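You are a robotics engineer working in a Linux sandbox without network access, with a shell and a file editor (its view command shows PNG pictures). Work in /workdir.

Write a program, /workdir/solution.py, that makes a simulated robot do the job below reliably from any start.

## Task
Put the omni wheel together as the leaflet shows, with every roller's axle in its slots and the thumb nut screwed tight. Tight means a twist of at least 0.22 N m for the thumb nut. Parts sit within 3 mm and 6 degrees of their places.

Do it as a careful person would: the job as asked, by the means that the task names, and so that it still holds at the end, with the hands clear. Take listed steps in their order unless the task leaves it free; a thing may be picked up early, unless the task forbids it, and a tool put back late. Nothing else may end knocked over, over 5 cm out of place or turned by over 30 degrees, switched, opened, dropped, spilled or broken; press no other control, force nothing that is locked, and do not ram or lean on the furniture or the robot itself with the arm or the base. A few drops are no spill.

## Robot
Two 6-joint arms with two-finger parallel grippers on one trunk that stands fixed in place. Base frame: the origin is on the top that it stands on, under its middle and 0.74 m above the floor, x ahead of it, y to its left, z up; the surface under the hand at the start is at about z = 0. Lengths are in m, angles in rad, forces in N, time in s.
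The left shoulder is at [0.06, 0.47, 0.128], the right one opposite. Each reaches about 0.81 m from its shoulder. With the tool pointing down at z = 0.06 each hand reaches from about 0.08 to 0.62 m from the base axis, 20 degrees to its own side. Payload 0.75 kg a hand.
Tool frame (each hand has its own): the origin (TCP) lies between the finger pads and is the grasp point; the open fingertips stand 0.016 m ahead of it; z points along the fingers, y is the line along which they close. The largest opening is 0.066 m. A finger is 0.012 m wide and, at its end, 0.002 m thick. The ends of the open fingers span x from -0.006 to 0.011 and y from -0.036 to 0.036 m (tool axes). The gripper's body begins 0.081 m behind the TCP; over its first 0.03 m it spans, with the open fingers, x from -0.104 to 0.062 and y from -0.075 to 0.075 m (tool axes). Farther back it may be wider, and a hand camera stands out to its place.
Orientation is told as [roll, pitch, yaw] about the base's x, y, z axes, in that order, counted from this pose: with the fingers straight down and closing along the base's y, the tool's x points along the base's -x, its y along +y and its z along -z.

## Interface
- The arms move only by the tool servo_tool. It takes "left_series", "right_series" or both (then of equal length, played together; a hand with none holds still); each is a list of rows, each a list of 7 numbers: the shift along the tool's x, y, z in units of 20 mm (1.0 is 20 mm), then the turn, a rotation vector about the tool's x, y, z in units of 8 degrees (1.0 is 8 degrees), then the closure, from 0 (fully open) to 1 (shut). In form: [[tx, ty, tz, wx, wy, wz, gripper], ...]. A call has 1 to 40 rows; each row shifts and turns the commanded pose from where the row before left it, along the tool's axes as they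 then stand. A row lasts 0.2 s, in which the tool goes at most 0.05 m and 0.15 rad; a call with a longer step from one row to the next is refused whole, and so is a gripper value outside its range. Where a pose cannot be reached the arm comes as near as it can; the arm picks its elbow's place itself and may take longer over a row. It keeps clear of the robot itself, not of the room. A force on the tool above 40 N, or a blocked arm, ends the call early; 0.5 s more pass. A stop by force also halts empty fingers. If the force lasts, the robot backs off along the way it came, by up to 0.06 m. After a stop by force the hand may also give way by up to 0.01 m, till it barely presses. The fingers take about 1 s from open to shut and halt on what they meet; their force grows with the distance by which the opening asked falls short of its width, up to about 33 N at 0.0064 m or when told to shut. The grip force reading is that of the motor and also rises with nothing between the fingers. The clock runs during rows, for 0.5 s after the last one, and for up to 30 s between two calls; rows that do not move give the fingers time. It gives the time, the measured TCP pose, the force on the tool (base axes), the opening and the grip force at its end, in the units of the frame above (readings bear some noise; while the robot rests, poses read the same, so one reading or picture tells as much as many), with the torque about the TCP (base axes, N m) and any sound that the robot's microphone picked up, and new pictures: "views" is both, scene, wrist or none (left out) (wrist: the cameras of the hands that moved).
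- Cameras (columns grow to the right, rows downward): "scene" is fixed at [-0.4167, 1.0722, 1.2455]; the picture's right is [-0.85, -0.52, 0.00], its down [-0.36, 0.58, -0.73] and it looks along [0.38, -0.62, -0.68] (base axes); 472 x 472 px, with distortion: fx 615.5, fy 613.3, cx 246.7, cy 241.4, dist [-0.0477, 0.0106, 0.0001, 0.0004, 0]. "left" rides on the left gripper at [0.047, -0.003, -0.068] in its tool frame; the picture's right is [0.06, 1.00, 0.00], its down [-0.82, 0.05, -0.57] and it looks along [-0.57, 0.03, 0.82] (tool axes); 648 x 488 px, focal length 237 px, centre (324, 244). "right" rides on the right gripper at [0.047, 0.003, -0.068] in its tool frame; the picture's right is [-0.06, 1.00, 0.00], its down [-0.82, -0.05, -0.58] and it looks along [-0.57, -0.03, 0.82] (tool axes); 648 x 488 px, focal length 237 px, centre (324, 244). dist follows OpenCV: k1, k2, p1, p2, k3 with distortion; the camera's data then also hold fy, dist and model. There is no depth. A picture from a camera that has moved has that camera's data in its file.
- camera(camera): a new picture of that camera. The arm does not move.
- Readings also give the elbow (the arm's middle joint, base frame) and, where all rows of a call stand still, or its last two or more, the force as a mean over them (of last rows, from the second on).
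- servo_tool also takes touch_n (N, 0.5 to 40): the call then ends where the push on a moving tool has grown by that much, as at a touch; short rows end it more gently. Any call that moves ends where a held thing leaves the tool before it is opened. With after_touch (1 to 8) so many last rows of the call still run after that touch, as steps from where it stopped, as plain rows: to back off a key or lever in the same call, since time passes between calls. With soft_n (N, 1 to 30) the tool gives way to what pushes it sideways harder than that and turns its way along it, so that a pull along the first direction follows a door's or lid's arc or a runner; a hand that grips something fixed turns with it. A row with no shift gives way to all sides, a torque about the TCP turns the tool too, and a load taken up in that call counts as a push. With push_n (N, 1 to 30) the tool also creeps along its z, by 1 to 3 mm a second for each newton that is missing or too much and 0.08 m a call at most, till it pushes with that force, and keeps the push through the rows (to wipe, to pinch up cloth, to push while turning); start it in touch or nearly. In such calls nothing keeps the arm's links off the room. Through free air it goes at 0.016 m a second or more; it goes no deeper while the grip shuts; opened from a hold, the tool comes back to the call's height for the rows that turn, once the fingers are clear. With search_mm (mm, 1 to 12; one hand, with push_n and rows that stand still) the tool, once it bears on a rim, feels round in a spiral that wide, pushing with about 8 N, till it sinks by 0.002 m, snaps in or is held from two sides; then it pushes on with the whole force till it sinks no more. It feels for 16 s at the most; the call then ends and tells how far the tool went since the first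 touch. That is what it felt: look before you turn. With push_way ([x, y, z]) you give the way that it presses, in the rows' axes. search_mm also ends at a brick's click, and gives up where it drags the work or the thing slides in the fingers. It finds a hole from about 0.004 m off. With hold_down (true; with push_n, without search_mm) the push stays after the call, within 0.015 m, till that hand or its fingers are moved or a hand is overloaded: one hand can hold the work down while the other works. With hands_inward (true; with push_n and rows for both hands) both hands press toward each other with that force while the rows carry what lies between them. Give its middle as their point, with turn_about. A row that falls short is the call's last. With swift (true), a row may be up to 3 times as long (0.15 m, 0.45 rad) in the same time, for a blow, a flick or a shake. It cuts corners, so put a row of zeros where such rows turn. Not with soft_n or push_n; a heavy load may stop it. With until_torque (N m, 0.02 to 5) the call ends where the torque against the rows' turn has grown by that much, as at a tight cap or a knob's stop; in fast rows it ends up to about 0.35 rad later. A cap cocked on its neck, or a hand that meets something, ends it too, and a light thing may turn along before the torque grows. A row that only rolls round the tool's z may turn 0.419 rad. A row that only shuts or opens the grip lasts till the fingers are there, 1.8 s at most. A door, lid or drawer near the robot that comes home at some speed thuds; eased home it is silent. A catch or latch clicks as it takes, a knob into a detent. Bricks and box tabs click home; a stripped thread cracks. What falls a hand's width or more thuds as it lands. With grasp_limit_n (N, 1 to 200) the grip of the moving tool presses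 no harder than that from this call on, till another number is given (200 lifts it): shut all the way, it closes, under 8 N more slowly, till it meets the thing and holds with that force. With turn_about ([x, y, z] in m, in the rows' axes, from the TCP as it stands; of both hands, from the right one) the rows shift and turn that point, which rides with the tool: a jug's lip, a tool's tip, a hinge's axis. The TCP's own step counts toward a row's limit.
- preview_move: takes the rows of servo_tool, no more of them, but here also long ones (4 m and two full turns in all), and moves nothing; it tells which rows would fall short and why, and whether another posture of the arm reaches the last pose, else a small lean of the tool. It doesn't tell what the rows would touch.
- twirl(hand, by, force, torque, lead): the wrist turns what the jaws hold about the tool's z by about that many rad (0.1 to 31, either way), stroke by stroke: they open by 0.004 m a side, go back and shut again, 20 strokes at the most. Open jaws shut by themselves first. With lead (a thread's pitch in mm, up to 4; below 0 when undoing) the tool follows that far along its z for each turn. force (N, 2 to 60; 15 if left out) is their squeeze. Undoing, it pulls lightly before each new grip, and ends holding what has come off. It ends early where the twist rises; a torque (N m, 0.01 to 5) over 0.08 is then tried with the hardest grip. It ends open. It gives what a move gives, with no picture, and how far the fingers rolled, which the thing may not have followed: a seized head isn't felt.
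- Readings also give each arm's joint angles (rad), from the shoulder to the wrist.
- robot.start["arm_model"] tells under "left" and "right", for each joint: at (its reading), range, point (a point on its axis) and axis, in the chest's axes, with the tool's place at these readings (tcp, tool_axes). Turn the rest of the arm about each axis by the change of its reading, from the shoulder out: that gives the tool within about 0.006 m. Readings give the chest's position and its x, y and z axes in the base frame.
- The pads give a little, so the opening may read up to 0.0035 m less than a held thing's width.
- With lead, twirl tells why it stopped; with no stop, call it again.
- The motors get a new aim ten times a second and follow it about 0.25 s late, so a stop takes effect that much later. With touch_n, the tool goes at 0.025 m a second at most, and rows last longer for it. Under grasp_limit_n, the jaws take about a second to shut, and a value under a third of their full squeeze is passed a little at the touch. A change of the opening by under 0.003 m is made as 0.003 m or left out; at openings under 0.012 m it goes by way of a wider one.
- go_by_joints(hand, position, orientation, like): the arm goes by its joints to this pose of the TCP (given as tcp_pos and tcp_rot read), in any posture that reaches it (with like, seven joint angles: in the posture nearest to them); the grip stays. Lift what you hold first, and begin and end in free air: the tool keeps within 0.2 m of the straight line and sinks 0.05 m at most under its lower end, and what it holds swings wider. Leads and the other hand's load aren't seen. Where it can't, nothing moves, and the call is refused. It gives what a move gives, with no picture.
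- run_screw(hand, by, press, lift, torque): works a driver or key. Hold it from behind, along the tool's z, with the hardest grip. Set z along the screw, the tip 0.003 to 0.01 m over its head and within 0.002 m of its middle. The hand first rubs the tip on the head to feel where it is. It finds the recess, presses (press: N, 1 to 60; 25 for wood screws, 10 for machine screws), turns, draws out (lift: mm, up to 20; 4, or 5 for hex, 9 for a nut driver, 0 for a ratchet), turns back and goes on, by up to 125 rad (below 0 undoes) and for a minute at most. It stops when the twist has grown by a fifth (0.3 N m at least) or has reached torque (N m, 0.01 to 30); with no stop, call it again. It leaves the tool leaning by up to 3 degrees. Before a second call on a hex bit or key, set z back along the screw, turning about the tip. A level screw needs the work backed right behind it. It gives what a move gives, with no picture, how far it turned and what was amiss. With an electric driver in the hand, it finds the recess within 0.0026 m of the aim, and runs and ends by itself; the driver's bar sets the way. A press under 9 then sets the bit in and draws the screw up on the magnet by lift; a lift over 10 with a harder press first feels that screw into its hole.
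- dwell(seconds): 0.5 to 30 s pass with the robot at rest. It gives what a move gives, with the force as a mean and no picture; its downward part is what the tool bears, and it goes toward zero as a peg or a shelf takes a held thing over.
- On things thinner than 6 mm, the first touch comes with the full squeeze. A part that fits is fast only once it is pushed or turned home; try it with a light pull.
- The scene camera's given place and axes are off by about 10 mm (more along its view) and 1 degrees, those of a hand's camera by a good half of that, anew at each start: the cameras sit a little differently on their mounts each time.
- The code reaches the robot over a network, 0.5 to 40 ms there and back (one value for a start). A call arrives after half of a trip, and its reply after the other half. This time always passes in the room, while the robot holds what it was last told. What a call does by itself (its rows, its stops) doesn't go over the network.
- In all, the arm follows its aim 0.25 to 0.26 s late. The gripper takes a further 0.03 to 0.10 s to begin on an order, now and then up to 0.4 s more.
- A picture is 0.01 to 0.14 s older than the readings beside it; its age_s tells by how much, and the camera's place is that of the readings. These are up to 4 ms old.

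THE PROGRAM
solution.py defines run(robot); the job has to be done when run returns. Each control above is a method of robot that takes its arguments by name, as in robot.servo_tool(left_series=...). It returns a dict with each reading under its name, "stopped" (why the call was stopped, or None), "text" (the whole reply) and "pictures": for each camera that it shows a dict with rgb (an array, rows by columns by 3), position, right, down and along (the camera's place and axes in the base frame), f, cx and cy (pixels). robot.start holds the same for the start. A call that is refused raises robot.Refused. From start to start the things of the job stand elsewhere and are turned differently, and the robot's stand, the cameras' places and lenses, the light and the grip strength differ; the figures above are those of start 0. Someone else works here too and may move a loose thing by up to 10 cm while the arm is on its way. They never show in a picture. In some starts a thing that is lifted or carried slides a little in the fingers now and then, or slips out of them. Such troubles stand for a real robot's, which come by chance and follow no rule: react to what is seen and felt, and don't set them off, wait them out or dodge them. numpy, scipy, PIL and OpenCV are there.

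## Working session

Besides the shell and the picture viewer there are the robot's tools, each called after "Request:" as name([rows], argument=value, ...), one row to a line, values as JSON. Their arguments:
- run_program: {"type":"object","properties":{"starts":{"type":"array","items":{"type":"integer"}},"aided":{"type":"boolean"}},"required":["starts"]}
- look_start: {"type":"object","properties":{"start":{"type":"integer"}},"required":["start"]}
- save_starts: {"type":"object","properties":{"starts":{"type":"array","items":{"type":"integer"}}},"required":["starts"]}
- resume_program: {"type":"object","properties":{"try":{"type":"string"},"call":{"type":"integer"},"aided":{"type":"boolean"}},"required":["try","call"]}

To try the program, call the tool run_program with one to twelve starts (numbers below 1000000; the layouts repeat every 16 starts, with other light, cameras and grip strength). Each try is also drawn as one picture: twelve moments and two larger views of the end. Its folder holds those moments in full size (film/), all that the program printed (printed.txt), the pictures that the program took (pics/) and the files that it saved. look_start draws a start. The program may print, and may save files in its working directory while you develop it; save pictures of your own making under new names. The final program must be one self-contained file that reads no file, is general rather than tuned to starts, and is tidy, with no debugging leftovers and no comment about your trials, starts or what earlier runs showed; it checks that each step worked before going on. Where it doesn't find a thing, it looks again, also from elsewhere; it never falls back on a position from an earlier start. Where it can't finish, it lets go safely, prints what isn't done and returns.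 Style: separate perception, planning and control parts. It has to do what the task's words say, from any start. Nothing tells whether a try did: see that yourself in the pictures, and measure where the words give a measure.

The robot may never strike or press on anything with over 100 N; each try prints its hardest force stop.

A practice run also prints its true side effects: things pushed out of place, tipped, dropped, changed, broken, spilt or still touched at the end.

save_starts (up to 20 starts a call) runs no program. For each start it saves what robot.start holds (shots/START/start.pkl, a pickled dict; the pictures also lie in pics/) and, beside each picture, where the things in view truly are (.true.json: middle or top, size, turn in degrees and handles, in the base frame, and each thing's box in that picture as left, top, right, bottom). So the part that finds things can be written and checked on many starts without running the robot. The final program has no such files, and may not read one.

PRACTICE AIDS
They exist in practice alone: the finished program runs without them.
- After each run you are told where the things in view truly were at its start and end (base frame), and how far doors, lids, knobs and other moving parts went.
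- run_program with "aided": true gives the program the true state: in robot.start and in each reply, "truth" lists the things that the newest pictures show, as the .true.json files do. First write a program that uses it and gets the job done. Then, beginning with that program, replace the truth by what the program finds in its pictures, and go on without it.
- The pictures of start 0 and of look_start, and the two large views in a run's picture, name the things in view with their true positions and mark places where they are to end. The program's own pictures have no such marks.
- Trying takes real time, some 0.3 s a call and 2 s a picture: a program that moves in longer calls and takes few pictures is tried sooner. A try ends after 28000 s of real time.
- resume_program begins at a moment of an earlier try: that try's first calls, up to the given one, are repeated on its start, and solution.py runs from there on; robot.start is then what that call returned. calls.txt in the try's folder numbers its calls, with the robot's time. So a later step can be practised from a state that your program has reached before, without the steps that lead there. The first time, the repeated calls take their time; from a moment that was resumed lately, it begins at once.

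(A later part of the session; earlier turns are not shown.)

```bash
cd /workdir; cat src/e_planning.py src/f_control.py
```

```text
# ======================================================================================
# Planning
# ======================================================================================

PAD_MIDDLE = 2.0                   # where the finger pads lie along the tool's x
HOPELESS = 20.0                    # stands for the cost of what no arm can do
RELAY = 1.2                        # the cost of handing a part over by way of the table
STRETCHED = 0.72                   # with its elbow straighter than this an arm is clumsy
MIDDLE = shift(265.0, 0.0)         # both arms work well around here
OPENINGS = {"roller": 44.0, "hub": 40.0, "blue": 52.0, "black": 64.0, "nut": 56.0}
HEADROOM = {"roller": 40.0, "hub": 45.0, "blue": 80.0, "black": 55.0, "nut": 32.0}
STROKE, SHORT_STROKE = 270 * DEG, 90 * DEG      # of the wrist on the nut: alone, and beside the other hand
BODY_BOXES = np.array([[(-25, -75, -106), (25, 75, -79)],            # opposite corners of: the rail
                       [(20, -12, -96), (62, 12, -72)],              # the camera
                       [(-106, -26, -145), (-24, 26, -94)],          # the box across from it
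                       [(-42, -42, -235), (42, 42, -106)]], float)   # the wrist
BODY = np.array([point for box in BODY_BOXES
                 for point in product(*(np.linspace(low, high, 2 + int((high - low) / 45)) for low, high in box.T))])
FINGER = np.array([(x, y, z) for z, y, span in (
    (16, 1.4, (-2.5, 7.6)), (2, 7.7, (-7.5, 10.4)), (-12, 14, (-12.5, 13)),
    (-25, 19.8, (-17.2, 15.7)), (-40, 29, (-23, 24)), (-58, 36, (-32, 26))) for x in np.linspace(*span, 3)])
OUTLINES = {"roller": prism(polygon(BARREL, 6), -AXLE_HALF, AXLE_HALF), "nut": prism(polygon(NUT_RADIUS, 6), 0, 14),
            **{name: np.vstack([prism(polygon(radius, 12), 0, 20) for radius in (RIM, 44, 22)]) for name in STARS}}


def grips(name):
    """Tool poses, in a part's own axes, in which it can be held, and how much each is disliked."""
    if name == "roller":
        tilts = np.array([0, -14, 14, -28, 28]) * DEG
        return inverse(LYING) @ turn(1, tilts) @ TOOL_DOWN @ shift(-PAD_MIDDLE, 0, -8), 1.2 * tilts ** 2
    spins = [15 * DEG] if name == "nut" else np.arange(4) * STEP / 4
    spins, tilts = np.array(list(product(spins, np.array([0, -10, 10, -20, 20]) * DEG))).T
    grasp = turn(2, spins) @ turn(1, tilts) @ TOOL_DOWN @ shift(-PAD_MIDDLE * (name != "nut"), 0, -FINGER_TIP)
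    grasp[:, 2, 3] += {"hub": 60.0, "blue": BLUE_TOP, "black": BLACK_TOP, "nut": 2.5}[name] + 2 + 5 * np.abs(tilts)
    return grasp, 6 * tilts ** 2


def like_poses(name, pose, fitted):
    """Poses of a part that look the same as this one (a site, for a roller), and how much each is disliked."""
    if name != "roller":
        count = 12 if name == "nut" else 5
        return pose @ turn(2, np.arange(count) * 2 * np.pi / count), np.zeros(count)
    leans = np.array([12, 20, 28] if fitted else [0, -12, 12, -24, 24]) * DEG
    leaning = pose @ turn(0, leans)
    return np.concatenate([leaning, leaning @ turn(2, np.pi)]) @ LYING, np.tile(0.8 * leans ** 2, 2)


def brace_approach(tools):
    return shift(z=8) @ tools @ shift(z=-35)


def gap_to(points, pillars):
    """Least distance of each set of points (... x n x 3) from the pillars."""
    level = np.hypot(points[..., :1] - pillars[:, 0], points[..., 1:2] - pillars[:, 1]) - pillars[:, 2]
    return np.maximum(level, points[..., 2:] - pillars[:, 3]).min((-1, -2), initial=500.0)


def gap_between(tools, others):
    """Least distance between the bodies of hands in these poses."""
    def one_way(pose):
        points = carry(pose, BODY)[..., None, :]
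        outside = np.maximum(np.maximum(BODY_BOXES[:, 0] - points, points - BODY_BOXES[:, 1]), 0)
        return np.linalg.norm(outside, axis=-1).min((-1, -2))

    return np.minimum(one_way(inverse(others) @ tools), one_way(inverse(tools) @ others))


@dataclass
class Transfer:
    """One arm's way to carry a part: its pose where it lies, where it goes, and the tool's pose on it."""
    name: str
    side: str
    source: np.ndarray
    target: np.ndarray
    grip: np.ndarray
    cost: float


class Planner:
    """Plans in the world as it is now, or as it would be with the wheel elsewhere."""

    def __init__(self, world, eyes, wheel=None):
        self.world, self.eyes = world, eyes
        self.wheel = world.wheel if wheel is None else wheel
        self.pillars = world.pillars(self.wheel)

    # ---- room

    def gap_to_leaflet(self, points):
        faces = SHAPES["leaflet"].faces
        return (carry(inverse(self.world.leaflet), points) @ faces[:, :3].T + faces[:, 3]).max(-1).min(-1)

    def body_room(self, tools):
        points = carry(tools, BODY)
        return np.minimum.reduce([gap_to(points, self.pillars + [0, 0, 8, 0]),
                                  self.gap_to_leaflet(points), points[..., 2].min(-1)])

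    def finger_room(self, tools, opening, pillars, load=None):
        held = [carry(load.pose, OUTLINES[load.name])] if load else []
        points = carry(tools, np.vstack([*on_both_fingers(FINGER, opening), *held]))
        return np.minimum(gap_to(points, pillars), self.gap_to_leaflet(points))

    def free_spots(self, name):
        """Places on the table, well apart, where a part has room; the best first."""
        pillars = self.world.pillars(None) if name == "hub" else self.pillars
        spots = np.array(list(product(np.arange(110, 420, 10.0), np.arange(-300, 301, 10.0), [0.0])))
        room = np.minimum(gap_to(spots[:, None], pillars), self.gap_to_leaflet(spots[:, None]) - 50)
        room -= RIM if name in STARS else 25
        chosen = []
        for k in np.argsort(np.linalg.norm(spots - MIDDLE[:3, 3], axis=1) - 3 * np.minimum(room, 25)):
            if room[k] > 10 and len(chosen) < 30 and all(np.linalg.norm(spots[k] - other) > 28 for other in chosen):
                chosen.append(spots[k])
        return [shift(*spot[:2], BARREL * (name == "roller")) for spot in chosen]

    # ---- grasps

    def posture_cost(self, side, joints):
        """How awkward an arm is at these joint angles: near a limit, stretched out, or grazing the mast."""
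        slack, joints = joint_slack(joints), np.nan_to_num(joints)
        elbow, wrist, _ = (pose[..., :3, 3] for pose in link_poses(self.eyes[side].shoulder, joints))
        room = gap_to(np.linspace(elbow, wrist, 6, axis=-2), np.array(MAST)) - 35
        return 1.5 * np.exp(-slack / 0.25) + 3 * np.exp((STRETCHED - joints[..., 2]) / 0.13) + 3 * np.exp(-room / 12)

    def distrust(self, side, tools, place):
        """A cost for tool poses like those with which something went wrong at this place."""
        cost = np.zeros(tools.shape[:-2])
        for other, tool in self.world.shunned:
            if other == side and apart(tool, place) < 25:
                cost += 0.4 + 1.5 * ((tools[..., :3, :3] * tool[:3, :3]).sum((-1, -2)) > 1 + 2 * np.cos(10 * DEG))
        return cost

    def strain(self, side, tools, name, place):
        """How awkward these tool poses are for working on a part at a place; infinite if they won't do."""
        pillars = self.world.pillars(self.wheel, holders=name != "roller")
        pillars = pillars[np.hypot(*(pillars[:, :2] - place[:2, 3]).T) > pillars[:, 2] - 2]
        joints = self.eyes[side].joints(np.array([tools, shift(z=HEADROOM[name]) @ tools]))
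        able = ((joint_slack(joints) > 0.03) & (joints[..., 2] > STRETCHED)).all(0)
        cost = np.full(able.shape, np.inf)
        if able.any():
            body = self.body_room(tools[able])
            fingers = self.finger_room(tools[able], OPENINGS[name], pillars)
            awkward = self.posture_cost(side, joints[:, able]).max(0) + 3 * np.exp(-body / 12) + np.exp(-fingers / 3) / 2
            cost[able] = np.where((body > 5) & (fingers > 0), awkward, np.inf)
        return cost + self.distrust(side, tools, place)

    def awkwardness(self, side, tools, load=None):
        """The cost of holding the hand in these poses; with a load, that has to keep off everything too."""
        room = self.body_room(tools)
        if load:
            room = np.minimum(room, self.finger_room(tools, OPENINGS[load.name], self.pillars, load))
        return self.posture_cost(side, self.eyes[side].joints(tools)) + 3 * np.exp(-room / 12)

    def beside(self, side, tool, load):
        """A pose near the given one above the wheel from which the camera sees the wheel past a plate in the hand."""
        swing, aside = np.array(list(product(np.arange(-90, 91, 15) * DEG, (-160, 160)))).T
        tools = self.wheel @ turn(2, swing) @ inverse(self.wheel) @ tool @ np.array([shift(y=y) for y in aside])
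        return tools[(self.awkwardness(side, tools, load) + swing ** 2).argmin()]

    def options(self, side, name, pose, fitted=False, grip=None):
        """Like poses of a part, and for each grip (rows) and pose: the cost of working there, the wrist's roll."""
        poses, dislike = like_poses(name, pose, fitted)
        tools = poses[None] @ (GRIPS[name][0] if grip is None else grip[None])[:, None]
        cost = self.strain(side, tools, name, pose) + dislike
        if fitted and name == "nut":
            cost[1:] = np.inf
        return poses, cost, np.nan_to_num(self.eyes[side].joints(tools)[..., 5])

    def ends(self, name, pose, fitted=False):
        return {side: self.options(side, name, pose, fitted) for side in SIDES}

    @staticmethod
    def join(name, source, target):
        """The least awkward transfer between two ends."""
        ways, (choices, dislike) = [], GRIPS[name]
        for side in SIDES:
            (sources, picking, roll_from), (targets, placing, roll_to) = source[side], target[side]
            cost = (picking[:, :, None] + placing[:, None] + dislike[:, None, None]
                    + 0.03 * np.abs(roll_from[:, :, None] - roll_to[:, None]))
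            grip, first, second = np.unravel_index(cost.argmin(), cost.shape)
            ways.append(Transfer(name, side, sources[first], targets[second], choices[grip], min(cost.min(), HOPELESS)))
        return min(ways, key=lambda way: way.cost)

    def fitting(self, name):
        """The transfer of a plate or the nut onto the wheel."""
        return self.join(name, self.ends(name, self.world.pose(name)), self.ends(name, self.wheel @ ON_HUB[name], True))

    def roller_shares(self):
        """Shares out the loose rollers among the empty pockets: (star, pocket, transfer) for each."""
        pockets = [(name, k) for name, filled in self.world.filled.items() for k in range(5) if k not in filled]
        if not pockets or not self.world.rollers:
            return []
        sources = [self.ends("roller", site) for site in self.world.rollers]
        targets = [self.ends("roller", self.wheel @ ON_HUB[name] @ seat(name, k), True) for name, k in pockets]
        ways = [[self.join("roller", source, target) for target in targets] for source in sources]
        costs = np.array([[way.cost for way in row] for row in ways]) * [1 + 0.2 * (name == self.world.top) for name, _ in pockets]
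        later = [2 * HOPELESS * (name != self.world.top) for name, _ in pockets]
        return [(*pockets[p], ways[r][p]) for r, p in zip(*linear_sum_assignment(costs + later))]

    def relay(self, name, source, target, most):
        """The transfer to a free spot from which a part can go on to its target, if both cost less than the most."""
        first, last, best = self.ends(name, source), self.ends(name, target, True), None
        for spot in (self.ends(name, pose) for pose in self.free_spots(name)):
            way = self.join(name, first, spot)
            if (cost := way.cost + self.join(name, spot, last).cost) < most:
                best, most = way, cost
        return best

    def outlook(self):
        """How awkward the rest of the job is."""
        total = sum(way.cost * (1 + 0.5 * (name == self.world.top)) for name, _, way in self.roller_shares())
        for name in ("blue", "black", "nut"):
            if name not in self.world.stack:
                placing = min(cost.min() for _, cost, _ in self.ends(name, self.wheel @ ON_HUB[name], True).values())
                direct = self.fitting(name).cost if self.world.knows(name) else HOPELESS
                total += min(direct, RELAY + 0.6 + placing) * (3 if name == "nut" else 1)
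        return total

    def better_stand(self, gain):
        """The transfer of the wheel to where the rest of the job is easier by the given gain, or None."""
        stands = [shift(*spot[:2, 3]) @ turn(2, heading(self.wheel[:, 0]) + k * STEP / 4)
                  for spot in self.free_spots("hub")[:8] + [self.wheel] for k in range(4)]
        here, least, best = self.ends("hub", self.wheel), self.outlook() - gain, None
        for stand in stands:
            there = Planner(self.world, self.eyes, stand)
            way = self.join("hub", here, there.ends("hub", stand))
            turned = way.target @ inverse(way.source) @ self.wheel
            if way.cost < HOPELESS and (cost := Planner(self.world, self.eyes, turned).outlook()) < least:
                least, best = cost, way
        return best

    def destination(self, side, joints, load, pose, fitted=False):
        """Of the poses like the given one, that to which this arm best takes what it holds, and its cost."""
        poses, cost, roll = self.options(side, load.name, pose, fitted, inverse(load.pose))
        cost = cost[0] + 0.03 * np.abs(roll[0] - joints[5])
        return poses[cost.argmin()], min(cost.min(), HOPELESS)

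    def turner(self):
        """The side that best turns the nut on the stud."""
        ends = self.ends("nut", self.wheel @ ON_HUB["nut"], True)
        return min(SIDES, key=lambda side: ends[side][1].min())

    def brace(self, side, turner):
        """A pose in which one hand presses on the black plate, and the wrist roll at which the other,
        the turner, can start short strokes on the nut beside it; None if there is none."""
        heads = self.wheel @ ON_HUB["black"] @ turn(2, (np.arange(5) + 0.5) * STEP) @ shift(54, 0, BLACK_TOP)
        swing, lean, roll = np.array(list(product(range(-45, 46, 15), (50, 55, 60), (-90, -30, 0, 30, 90)))).T * DEG
        manners = turn(2, swing) @ turn(1, lean) @ TOOL_DOWN @ shift(2, 0, -FINGER_TIP) @ turn(2, roll)
        tools = (heads[:, None] @ manners).reshape(-1, 4, 4)
        both = np.array([tools, brace_approach(tools)])
        slack, room = joint_slack(self.eyes[side].joints(both)).min(0), self.body_room(both).min(0)
        cost = self.awkwardness(side, both).max(0) + np.tile(0.3 * swing ** 2 + 4 * (lean - lean.min()), 5)
        able = [k for k in np.argsort(cost)[:80] if slack[k] > 0.03 and room[k] > 5]
        joints = np.tile(self.eyes[turner].joints(self.wheel @ ON_HUB["nut"] @ GRIPS["nut"][0][0]), (21, 1))
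        joints[:, 5] = np.arange(-150, 151, 15) * DEG
        turners, width = self.eyes[turner].tool(joints), int(round(SHORT_STROKE / (15 * DEG))) + 3
        choices = []
        for k in able:
            gaps = np.minimum(gap_between(tools[k], turners), self.body_room(turners))
            for first in range(len(joints) - width + 1):
                if (gap := gaps[first:first + width].min()) > 8:
                    choices.append((cost[k] + 4 * np.exp(-gap / 15), k, joints[first + 1, 5], gap))
        if not choices:
            return None
        note("brace", np.round(min(choices), 2), slack[min(choices)[1]], room[min(choices)[1]], np.round([x[min(choices)[1] % len(swing)] / DEG for x in (swing, lean, roll)]))
        _, k, start, _ = min(choices)
        return tools[k], start

    # ---- ways

    def line(self, side, tools):
        """Joint angles along straight lines through these tool poses, or None if they leave the arm's reach."""
        way = [tools[0]]
        for start, end in zip(tools, tools[1:]):
            swing = Rotation.from_matrix(start[:3, :3].T @ end[:3, :3]).as_rotvec()
            step = end[:3, 3] - start[:3, 3]
            for share in np.linspace(0, 1, 2 + int(np.linalg.norm(step) / 15 + np.linalg.norm(swing) / 0.15))[1:]:
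                way.append(shift(*share * step) @ start @ twisted(np.r_[share * swing, 0, 0, 0]))
        joints = self.eyes[side].joints(np.array(way))
        return joints if joint_slack(joints).min() > -0.06 else None

    def rise(self, side, joints, level):
        """Joint angles up to a level, straight up or, near the end of the reach, drawing back."""
        tool = self.eyes[side].tool(joints)
        height = max(level - tool[2, 3], 0)
        back = unit(self.eyes[side].shoulder - tool[:3, 3]) * [1, 1, 0]
        ways = (self.line(side, [tool, shift(*height * (UP + share * back)) @ tool]) for share in (0, 0.5, 1))
        return min((way for way in ways if way is not None), key=lambda way: max(STRETCHED + 0.15 - way[-1, 2], 0),
                   default=None)

    def crossings(self, side, first, last):
        """Ways between two postures up in the air: direct, bent along x, and pushed away from the mast."""
        eye = self.eyes[side]
        for bend, radius in product((0, -70, 70, -150), (0, 190)):
            tools = eye.tool(np.array([first, (first + last) / 2, last]))
            tools[1, :3, 3] += bend, 0, 0.2 * abs(bend)
            outward = tools[:, :2, 3]
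            push = np.maximum(radius - np.linalg.norm(outward, axis=1, keepdims=True), 0)
            tools[:, :2, 3] += unit(outward) * push
            stops = np.vstack([first, eye.joints(tools), last])
            if joint_slack(stops).min() > -0.06 and (push.any() or not radius):
                yield np.vstack([np.linspace(start, end, 1 + int(np.abs(end - start).max() / 0.04), endpoint=False)
                                 for start, end in zip(stops, stops[1:])])

    def route(self, side, joints, goal, opening, load=None):
        """Joint angles along a way to a tool pose that keeps off everything, or None."""
        eye, best, least = self.eyes[side], None, np.inf
        if joint_slack(eye.joints(goal)) < -0.03:
            return None
        for level in (0, 100, 140, 190, 250):
            up, down = self.rise(side, joints, level), self.rise(side, eye.joints(goal), level)
            if up is None or down is None:
                continue
            for crossing in self.crossings(side, up[-1], down[-1]):
                path = np.vstack([up[:-1], crossing, down[::-1]])
                tools = eye.tool(path)
                room = np.minimum(self.body_room(tools), self.finger_room(tools, opening, self.pillars, load))
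                gone = np.r_[0, np.cumsum(np.linalg.norm(np.diff(tools[:, :2, 3], axis=0), axis=1))]
                wanted = np.minimum(25, np.minimum(room[0] + gone / 2, room[-1] + (gone[-1] - gone) / 2))
                cost = np.linalg.norm(np.diff(tools[:, :3, 3], axis=0), axis=1).sum() + 60 * np.max(wanted - room)
                cost += 500 * max(STRETCHED + 0.1 - path[:, 2].min(), 0)
                if cost < least and np.all(room > np.minimum(wanted - 6, 6)):
                    best, least = path, cost
        return best


GRIPS = {name: grips(name) for name in OPENINGS}
# ======================================================================================
# Control
# ======================================================================================

FULL_OPENING = 66.0
MIRROR = {"left": np.array([-1, 1, 1, -1, 1, -1]), "right": np.ones(6)}


def tool_jacobian(shoulder, joints):
    """Twist of the tool for each joint's turn (6 x 6)."""
    nudged = tool_pose(shoulder, joints + 1e-5 * np.eye(6))
    return twist_between(tool_pose(shoulder, joints), nudged).T / 1e-5


def joint_sag(joints):
    """How far the command must lie from a joint to bear its load."""
    return (gravity_load(joints) * [0, -2.7, -3.3, -10, -3, 0] + [0, 0, 7.1, 0, 0, 0]) / 1000


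def joint_drag(joints):
    """How far the command must lead a moving joint to overcome its friction."""
    return (np.abs(gravity_load(joints)) * [0, 1.8, 1.3, 3, 0, 0] + [2.0, 6.0, 1.3, 1.9, 3.0, 3.0]) / 1000


class Arm:
    """One arm with its gripper, driven in terms of the joint angles that it reads."""

    def __init__(self, robot, side):
        self.robot, self.side = robot, side
        start = robot.start
        self.shoulder = 1000 * (np.array(start["arm_model"][side]["point"][1]) + start["chest position"])
        self.closure = 0.0
        self.read(start)
        self.aim = self.joints

    def read(self, reply):
        """Takes the joint angles that agree best with both the joint and the tool readings."""
        side = self.side
        joints = np.delete(reply[side + "_joint angles"], 2) * MIRROR[side]
        axes = Rotation.from_euler("xyz", reply[side + "_tcp_rot"]).as_matrix()
        told = pose_of(axes, 1000 * np.array(reply[side + "_tcp_pos"])) @ TOOL_DOWN
        weight = 1 / np.array([8e-4] * 3 + [0.13] * 3)
        rows = tool_jacobian(self.shoulder, joints) * weight[:, None]
        miss = twist_between(tool_pose(self.shoulder, joints), told) * weight
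        self.joints = joints + np.linalg.solve(rows.T @ rows + np.eye(6) / 5e-4 ** 2, rows.T @ miss)
        self.opening = 1000 * reply[side + "_gripper_width"]
        self.reply = reply

    def anchor(self):
        """Gives the servo an absolute command for where the arm stands, so that its aim is known."""
        self.aim = self.joints + joint_sag(self.joints)
        tool = tool_pose(self.shoulder, self.aim)
        angles = Rotation.from_matrix((tool @ TOOL_DOWN)[:3, :3]).as_euler("xyz")
        try:
            self.read(self.robot.go_by_joints(hand=self.side, position=(tool[:3, 3] / 1000).tolist(),
                                              orientation=angles.tolist()))
        except self.robot.Refused:
            self.aim = self.joints

    def send(self, rows, **options):
        try:
            self.read(self.robot.servo_tool(**{self.side + "_series": rows}, **options))
        except self.robot.Refused as refusal:
            raise Setback(f"the {self.side} arm refused: {refusal}") from None

    def rows(self, aims):
        tools = tool_pose(self.shoulder, np.vstack([self.aim, aims]))
        steps = twist_between(tools[:-1], tools[1:])
        return np.c_[steps[:, 3:] / 20, steps[:, :3] / (8 * DEG), np.full(len(steps), self.closure)].tolist()

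    def play(self, aims, **options):
        """Commands these joint angles, one a row. Returns why the robot stopped, or None."""
        for first in range(0, len(aims), 40):
            part = aims[first:first + 40]
            self.send(self.rows(part), **options)
            self.aim = part[-1]
            complaints = (line for line in self.reply["text"].splitlines() if "out of reach" in line or "short" in line)
            stop = self.reply["stopped"] or next(complaints, None)
            if stop:
                self.anchor()
                return stop
        return None

    def follow(self, path, speed=150.0, **options):
        """Eases along a path of joint angles that starts at the present ones, leading the friction."""
        tools = tool_pose(self.shoulder, path)
        steps = twist_between(tools[:-1], tools[1:])
        rows = np.maximum(np.linalg.norm(steps[:, 3:], axis=1) / (0.2 * speed),
                          np.linalg.norm(steps[:, :3], axis=1) / 0.11) + 1e-9
        clock = np.r_[0, np.cumsum(rows)]
        count = int(np.ceil(clock[-1] * 1.15)) + 4
        pace = np.minimum(np.minimum(np.arange(count), np.arange(count)[::-1]) + 1, max(4, count // 8))
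        times = np.r_[0, np.cumsum(pace) / pace.sum()] * clock[-1]
        way = np.stack([np.interp(times, clock, joint) for joint in path.T], 1)
        lead = np.clip(np.diff(way, axis=0) / (np.diff(times) / clock[-1])[:, None] / 0.003, -1, 1)
        aims = way[1:] + joint_sag(way[1:]) + joint_drag(way[1:]) * lead
        rest = aims[-1] - 0.6 * joint_drag(path[-1]) * lead[-1]
        return self.play(np.vstack([aims, aims[-1], aims[-1], rest]), **options)

    def settle(self, goal, gauge, tries=8):
        """Nudges waist, shoulder and elbow until each row of the gauge, applied to the tool's miss, is within 1."""
        rows = gauge @ tool_jacobian(self.shoulder, goal)[3:]
        drag, sag, stuck = joint_drag(goal), joint_sag(goal), np.zeros(6)
        for _ in range(tries):
            miss = rows @ (goal - self.joints)
            if np.abs(miss).max() < 1:
                break
            step = np.r_[np.linalg.solve(rows[:, :3].T @ rows[:, :3] + np.eye(3) / 0.004 ** 2, rows[:, :3].T @ miss), 0, 0, 0]
            way = np.sign(step) * (np.abs(rows * step).max(0) > 0.35)
            lead, before = self.aim - self.joints - sag, self.joints
            pushing = np.maximum(way * lead, 0.7 * drag) + np.maximum(np.abs(step), 0.0006) * (0.9 + 0.5 * stuck)
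            lead = np.where(way != 0, way * np.minimum(pushing, 2 * drag + 0.004 + np.abs(step)),
                            np.clip(lead, -0.4 * drag, 0.4 * drag))
            if self.play(np.tile(self.joints + sag + lead, (2, 1))):
                return False
            stuck = (stuck + 1) * (way != 0) * (way * (self.joints - before) < 0.2 * np.abs(step))
        return bool(np.abs(rows @ (goal - self.joints)).max() < 1)

    def roll(self, angle, pace=0.3, **options):
        """Rolls the wrist alone, by at most the pace in each row. Returns the torque that then opposes it."""
        count = int(np.ceil(abs(angle) / pace)) or 1
        still = [0] * 6 + [self.closure]
        self.send([[0] * 5 + [angle / count / (8 * DEG), self.closure]] * count + [still] * 2, **options)
        self.aim = self.aim + [0, 0, 0, 0, 0, angle]
        if stop := self.reply["stopped"]:
            note("roll stop", stop)
            self.anchor()
            if "until_torque" not in options:
                raise Setback(f"the {self.side} wrist was stopped: {stop}")
        return -np.sign(angle) * tool_pose(self.shoulder, self.joints)[:3, 2] @ self.reply[self.side + "_ft_torque"]

    def press(self, force, way):
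        """Presses along a direction of the tool's axes, and keeps pressing until the arm is next moved."""
        self.send([[0] * 6 + [self.closure]] * 15, push_n=force, push_way=way.tolist(), hold_down=True)

    def ease(self, **options):
        """Brings the command so close to where the arm stands that it urges no joint on."""
        rest, drag = self.joints + joint_sag(self.joints), 0.3 * joint_drag(self.joints)
        self.play((rest + np.clip(self.aim - rest, -drag, drag))[None], **options)

    def grip(self, opening):
        self.closure = float(np.clip(1 - opening / FULL_OPENING, 0, 1))
        self.play(np.tile(self.aim, (2, 1)))

    def picture(self):
        self.ease(views="wrist")
        return self.reply["pictures"][self.side]
```

```bash
cd /workdir; sed -n 1,330p src/g_task.py
```

```text
class Hand:
    """An arm with its camera and what it holds, driven in terms of the fingers' true pose."""

    def __init__(self, robot, side):
        self.side, self.arm = side, Arm(robot, side)
        self.eye = Eye(self.arm, robot.start["pictures"][side])
        self.load = None
        self.parked = False
        self.arm.anchor()

    @property
    def tool(self):
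        return self.eye.tool(self.arm.joints)

    @property
    def held(self):
        return self.tool @ self.load.pose

    def look(self, past_load=False):
        picture = self.arm.picture()
        blocked = [carry(self.load.pose, OUTLINES[self.load.name])] if past_load and self.load else []
        return View(picture, self.arm.joints, self.arm.opening, self.eye, blocked)

    def follow(self, path, speed):
        if path is None:
            raise Setback(f"the {self.side} arm has no way there")
        self.parked = False
        stop = self.arm.follow(path, speed)
        if stop:
            raise Setback(f"the {self.side} arm was stopped: {stop}")

    def settle(self, tool, axes, tolerances, tries=8):
        """Brings the fingers to a pose, within a tolerance along each of the given axes."""
        gauge = (axes[:3, :3].T @ tool[:3, :3]) / np.array(tolerances, float)[:, None]
        return self.arm.settle(self.eye.joints(tool), gauge, tries)

    def holds(self, name):
        return WIDTHS[name][0] - 5 < self.arm.opening < WIDTHS[name][1] + 1.5


# ======================================================================================
# The job
# ======================================================================================

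WIDTHS = {"roller": (27, 28), "hub": (15.5, 16), "blue": (30, 30), "black": (42, 42), "nut": (32.8, 34)}
PITCH, THREAD_START = 1.25, 7.5    # of the stud, and how far above its place the nut takes the thread
LAST_GAP = 1.0                     # this much of the nut's way is left for when the wheel is steadied
LIGHT_PUSH, STEADYING_FORCE = 3.0, 12.0      # N
ENOUGH_TWIST, AIMED_TWIST = 0.26, 0.31       # N m; the task asks for 0.22
HOVER, ENTERED = 20.0, 9.5         # above its place, a plate is still clear of rollers and boss, or already on them
SAFE_LEVEL = 120.0                 # a hand up here, with a roller in it, clears all that stands on the table
MOST_SETBACKS, MOST_PER_GRIP = 16, 2
REST = (280, 440, 280, 6, 0)       # x, y, z, pitch and yaw (degrees) of the left hand; the right one mirrors it
LOOKOUTS = (((320, 150, 245, 30, 50), (260, 225, 245, 30, 15), (260, 235, 260, 20, -40), REST),
            ((380, 205, 255, -20, 0), (185, 335, 230, 30, 50), (345, 270, 230, 35, 95), REST))


def lookout(side, x, y, z, pitch, yaw):
    sign = 1 if side == "left" else -1
    return shift(x, sign * y, z) @ turn(2, sign * yaw * DEG) @ turn(1, pitch * DEG) @ TOOL_DOWN


class Assembly:
    def __init__(self, robot):
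        self.robot = robot
        self.hands = {side: Hand(robot, side) for side in SIDES}
        self.eyes = {side: hand.eye for side, hand in self.hands.items()}
        self.world = World(list(self.eyes.values()))
        self.setbacks = 0
        self.attempt = None         # the side and tool pose of the step in progress

    @property
    def planner(self):
        return Planner(self.world, self.eyes)

    # ---- moving

    def route_to(self, hand, tool):
        if self.world.leaflet is None:
            path = np.linspace(hand.arm.joints, hand.eye.joints(tool), 12)
        else:
            path = self.planner.route(hand.side, hand.arm.joints, tool, hand.arm.opening, hand.load)
        hand.follow(path, 160.0)

    def park(self, hand):
        if not hand.parked:
            self.route_to(hand, lookout(hand.side, *REST))
            hand.parked = True

    def other(self, hand):
        return next(other for other in self.hands.values() if other is not hand)

    def travel(self, hand, tool):
        self.park(self.other(hand))
        self.route_to(hand, tool)

    def slide(self, hand, *tools, speed=50.0):
        hand.follow(self.planner.line(hand.side, [hand.tool, *tools]), speed)

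    # ---- looking

    def look_round(self, lookouts):
        views = []
        for hand in sorted(self.hands.values(), key=lambda hand: abs(hand.tool[1, 3])):
            if not hand.load:
                hand.arm.grip(FULL_OPENING)
            own = []
            for place in lookouts:
                self.route_to(hand, lookout(hand.side, *place))
                own.append(hand.look(past_load=True))
            hand.parked = True
            if self.world.leaflet is None:
                hand.eye.mount, hand.eye.table_tint = find_mount(own), find_table_tint(own)
            views += own
        return views

    def survey(self):
        """Looks for everything, and again from elsewhere if something is missing."""
        world, views = self.world, []
        in_hand = [hand.load.name for hand in self.hands.values() if hand.load]
        for lookouts in LOOKOUTS:
            views += self.look_round(lookouts)
            missing = world.survey(views, in_hand)
            note("survey", missing, world.doubted)
            if not missing:
                break
        if world.due() == "nut" and "nut" in missing:
            world.stack.append("nut")       # it may have dropped onto the stud; a close look will tell

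    def sight(self, hand, name, pose):
        """Where a picture shows a part that should have this pose on the table."""
        world, view = self.world, hand.look()
        if name == "roller":
            believed = site_of(pose)
            seen = world.sight_roller(view, believed, world.wheel_parts(world.wheel))
        elif name == "nut":
            believed = pose
            seen = world.sight_nut(view, pose)
        else:
            star = world.top if name == "hub" else name
            believed = world.pose(star)
            seen = world.sight_star(view, star, stray=12.0)
        if seen is None:
            raise Setback(f"the {name} is not where it was")
        return seen @ inverse(believed) @ pose

    def check_load(self, hand, view):
        pose = self.world.sight_load(view, hand.load) if hand.holds(hand.load.name) else None
        if pose is None:
            raise Setback(f"the {hand.load.name} is not properly in the hand")
        hand.load.pose = pose

    def sight_wheel(self, hand, view, stray=8.0):
        pose = self.world.sight_star(view, self.world.top, hand.load, stray)
        if pose is None:
            raise Setback("the wheel is not where it was")
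        return pose

    # ---- taking and leaving

    def pick(self, way):
        hand, name = self.hands[way.side], way.name
        self.attempt = way.side, way.source @ way.grip
        in_pocket = name == "roller" and apart(way.source, self.world.wheel) < RIM
        hand.arm.closure = 1 - (WIDTHS[name][1] + 9 if in_pocket else OPENINGS[name]) / FULL_OPENING
        self.travel(hand, way.source @ way.grip @ shift(z=-32))
        source = self.sight(hand, name, way.source)
        goal = hand.eye.coaxial(source @ way.grip) if name == "nut" else source @ way.grip
        self.slide(hand, goal @ shift(z=-16), goal, speed=35.0)
        hand.settle(goal, goal, (1.0, 0.8, 1.0), tries=5)
        note("pick", name, twist_between(goal, hand.tool))
        if np.abs(twist_between(goal, hand.tool)[3:]).max() > 3:
            raise Setback(f"the fingers do not get down to the {name}")
        hand.arm.grip(0.0)
        if not hand.holds(name):
            raise Setback(f"the fingers have missed the {name}")
        held = inverse(hand.tool) @ source
        hand.load = Load(name, shift(y=-held[1, 3]) @ held if name == "roller" else held)
        self.world.take(name, source)
        self.slide(hand, shift(z=min(HEADROOM[name], 40)) @ hand.tool)
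        return hand

    def release(self, hand, back=30.0):
        """Opens the fingers a little and draws them back."""
        name = hand.load.name
        hand.arm.ease()
        hand.arm.grip(WIDTHS[name][1] + 9)
        hand.load = None
        self.slide(hand, hand.tool @ shift(z=-back), speed=40.0)

    def put_down(self, hand, pose):
        name = hand.load.name
        self.attempt = hand.side, pose @ inverse(hand.load.pose)
        self.travel(hand, shift(z=25) @ pose @ inverse(hand.load.pose))
        if name != "hub" and (seen := self.world.sight_load(hand.look(), hand.load)) is not None:
            hand.load.pose = seen
        goal = pose @ inverse(hand.load.pose)
        self.slide(hand, shift(z=-1) @ goal, speed=30.0)
        hand.settle(shift(z=-1) @ goal, pose, (5, 5, 1.5), tries=3)
        lying = shift(*(hand.held[:2, 3] - pose[:2, 3])) @ pose
        self.release(hand)
        self.world.lay(name, lying)
        self.sight(hand, name, lying)

    # ---- rollers

    def check_pocket(self, hand, pocket):
        """Finds out from close by whether a pocket's roller is seated, lies loose on the wheel, or is not there."""
        world, top, view = self.world, self.world.top, hand.look()
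        star = self.sight_wheel(hand, view)
        site, cover = star @ seat(top, pocket), world.wheel_parts(world.hub_under(star), but=(top, pocket))
        seen = world.sight_roller(view, site, cover, stray=8.0, swings=(0, -6, 6, -15, 15))
        miss = None if seen is None else inverse(site) @ seen
        note("seated", None if seen is None else twist_between(site, seen))
        world.doubted.discard(pocket)
        if miss is None or miss[2, 3] > 1.2 or abs(miss[1, 3]) > 2.5 or np.abs(miss[1:3, 0]).max() > 5 * DEG:
            world.filled[top].discard(pocket)
            if seen is not None:
                world.rollers.append(seen)
            elif len(world.rollers) < world.empty_pockets():
                raise Setback("a roller is not in its pocket")

    def inspect(self, pocket):
        site = self.world.pose(self.world.top) @ seat(self.world.top, pocket)
        ends = self.planner.ends("roller", site, True)
        side = min(SIDES, key=lambda side: ends[side][1].min())
        poses, cost, _ = ends[side]
        grip, manner = np.unravel_index(cost.argmin(), cost.shape)
        self.attempt = side, poses[manner] @ GRIPS["roller"][0][grip]
        self.travel(self.hands[side], self.attempt[1] @ shift(z=-45))
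        self.check_pocket(self.hands[side], pocket)

    def seat_roller(self, hand, pocket, target):
        """Dips the roller's one end into the pocket, moves that end up to the wall, then lowers the other."""
        world, top = self.world, self.world.top
        site = world.pose(top) @ seat(top, pocket)
        manner = inverse(site) @ target

        def tool(along, up, dip):
            dipped = shift(sense * along, 0, up) @ turn(1, -sense * dip * DEG)
            return site @ dipped @ manner @ inverse(hand.load.pose)

        def offset():
            return (inverse(site) @ hand.held)[:3, 3]

        dips = site @ shift(z=27) @ turn(1, np.array([-8, 8]) * DEG) @ manner @ inverse(hand.load.pose)
        sense = (1, -1)[self.planner.awkwardness(hand.side, dips).argmin()]
        way_up = self.planner.rise(hand.side, hand.eye.joints(tool(0, 27, 8)), SAFE_LEVEL)
        if way_up is not None:
            self.travel(hand, hand.eye.tool(way_up[-1]))
            site = self.sight_wheel(hand, hand.look(), stray=12.0) @ seat(top, pocket)
        self.travel(hand, tool(0, 27, 8))
        for _ in range(4):
            view = hand.look()
            self.check_load(hand, view)
            site = self.sight_wheel(hand, view) @ seat(top, pocket)
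            world.touched(top)
            self.slide(hand, tool(0, 21, 8), tool(0, 13, 8), speed=20.0)
            note("A0", offset())
            hand.settle(tool(0, 13, 8), site, (0.8, 0.6, 0.7))
            watch(self, hand, "A", site, pocket)
            self.slide(hand, tool(-2.0, 13, 8), speed=10.0)
            note("B0", offset())
            hand.settle(tool(-2.0, 13, 8), site, (0.7, 0.7, 1.0), tries=4)
            watch(self, hand, "B", site, pocket)
            self.slide(hand, tool(-1.5, 9, 6.5), tool(-0.6, 5, 2), tool(-0.3, -0.5, 0), speed=12.0)
            note("D0", offset())
            hand.settle(tool(-0.3, -0.5, 0), site, (3, 3, 1.5), tries=3)
            watch(self, hand, "D", site, pocket)
            if offset()[2] < 2.5:
                break
            self.slide(hand, tool(0, 25, 8), speed=25.0)
        else:
            raise Setback("a roller does not go into its pocket")
        world.filled[top].add(pocket)
        world.doubted.add(pocket)
        self.release(hand, back=40.0)
        self.check_pocket(hand, pocket)

    # ---- plates

    def mount_plate(self, hand, target):
        """Threads a plate over the stud and the post, and lowers it over the rollers."""
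        world, name = self.world, hand.load.name
        manner = inverse(world.wheel) @ target
        clear = STUD_TOP + 12 - target[2, 3]

        def tool(up, spin=0.0):
            return shift(z=up) @ world.wheel @ manner @ turn(2, spin * DEG) @ inverse(hand.load.pose)

        def offset():
            return twist_between(world.wheel @ manner, hand.held)

        self.travel(hand, self.planner.beside(hand.side, tool(clear), hand.load))
        view = hand.look()
        self.check_load(hand, view)
        self.sight_wheel(hand, view)
        self.travel(hand, tool(clear))
        self.check_load(hand, hand.look())
        entry = POST_TOP + 3 - target[2, 3]
        for up in (clear - 8, entry, entry - 12, HOVER) if name == "blue" else (clear - 8, HOVER):
            self.slide(hand, tool(up), speed=15.0)
            note("plate0", up, offset())
            if offset()[5] > up + 7:
                break
            hand.settle(tool(up), target, (0.8, 0.8, 3), tries=4)
            note("plate", up, offset())
        else:
            for _ in range(3):
                self.slide(hand, tool(13), speed=10.0)
                note("plate entry0", offset())
                if offset()[5] > ENTERED:
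                    hand.settle(tool(12.5), target, (0.6, 0.6, 1.2), tries=5)
                note("plate entry", offset())
                self.slide(hand, tool(4), speed=10.0)
                note("plate down", offset())
                if offset()[5] < ENTERED:
                    self.slide(hand, tool(-0.5), speed=10.0)
                    hand.settle(tool(-0.5), target, (3, 3, 1.5), tries=5)
                    break
            self.check_load(hand, hand.look())
        note("plate end", offset())
        for spin in (1.5, -1.5, 3, -3):
            if not 2.5 < offset()[5] < 14:
                break
            self.slide(hand, tool(offset()[5] - 4, spin), speed=3.0)
            self.slide(hand, tool(-0.5, spin), speed=10.0)
            note("wiggle", spin, offset())
```

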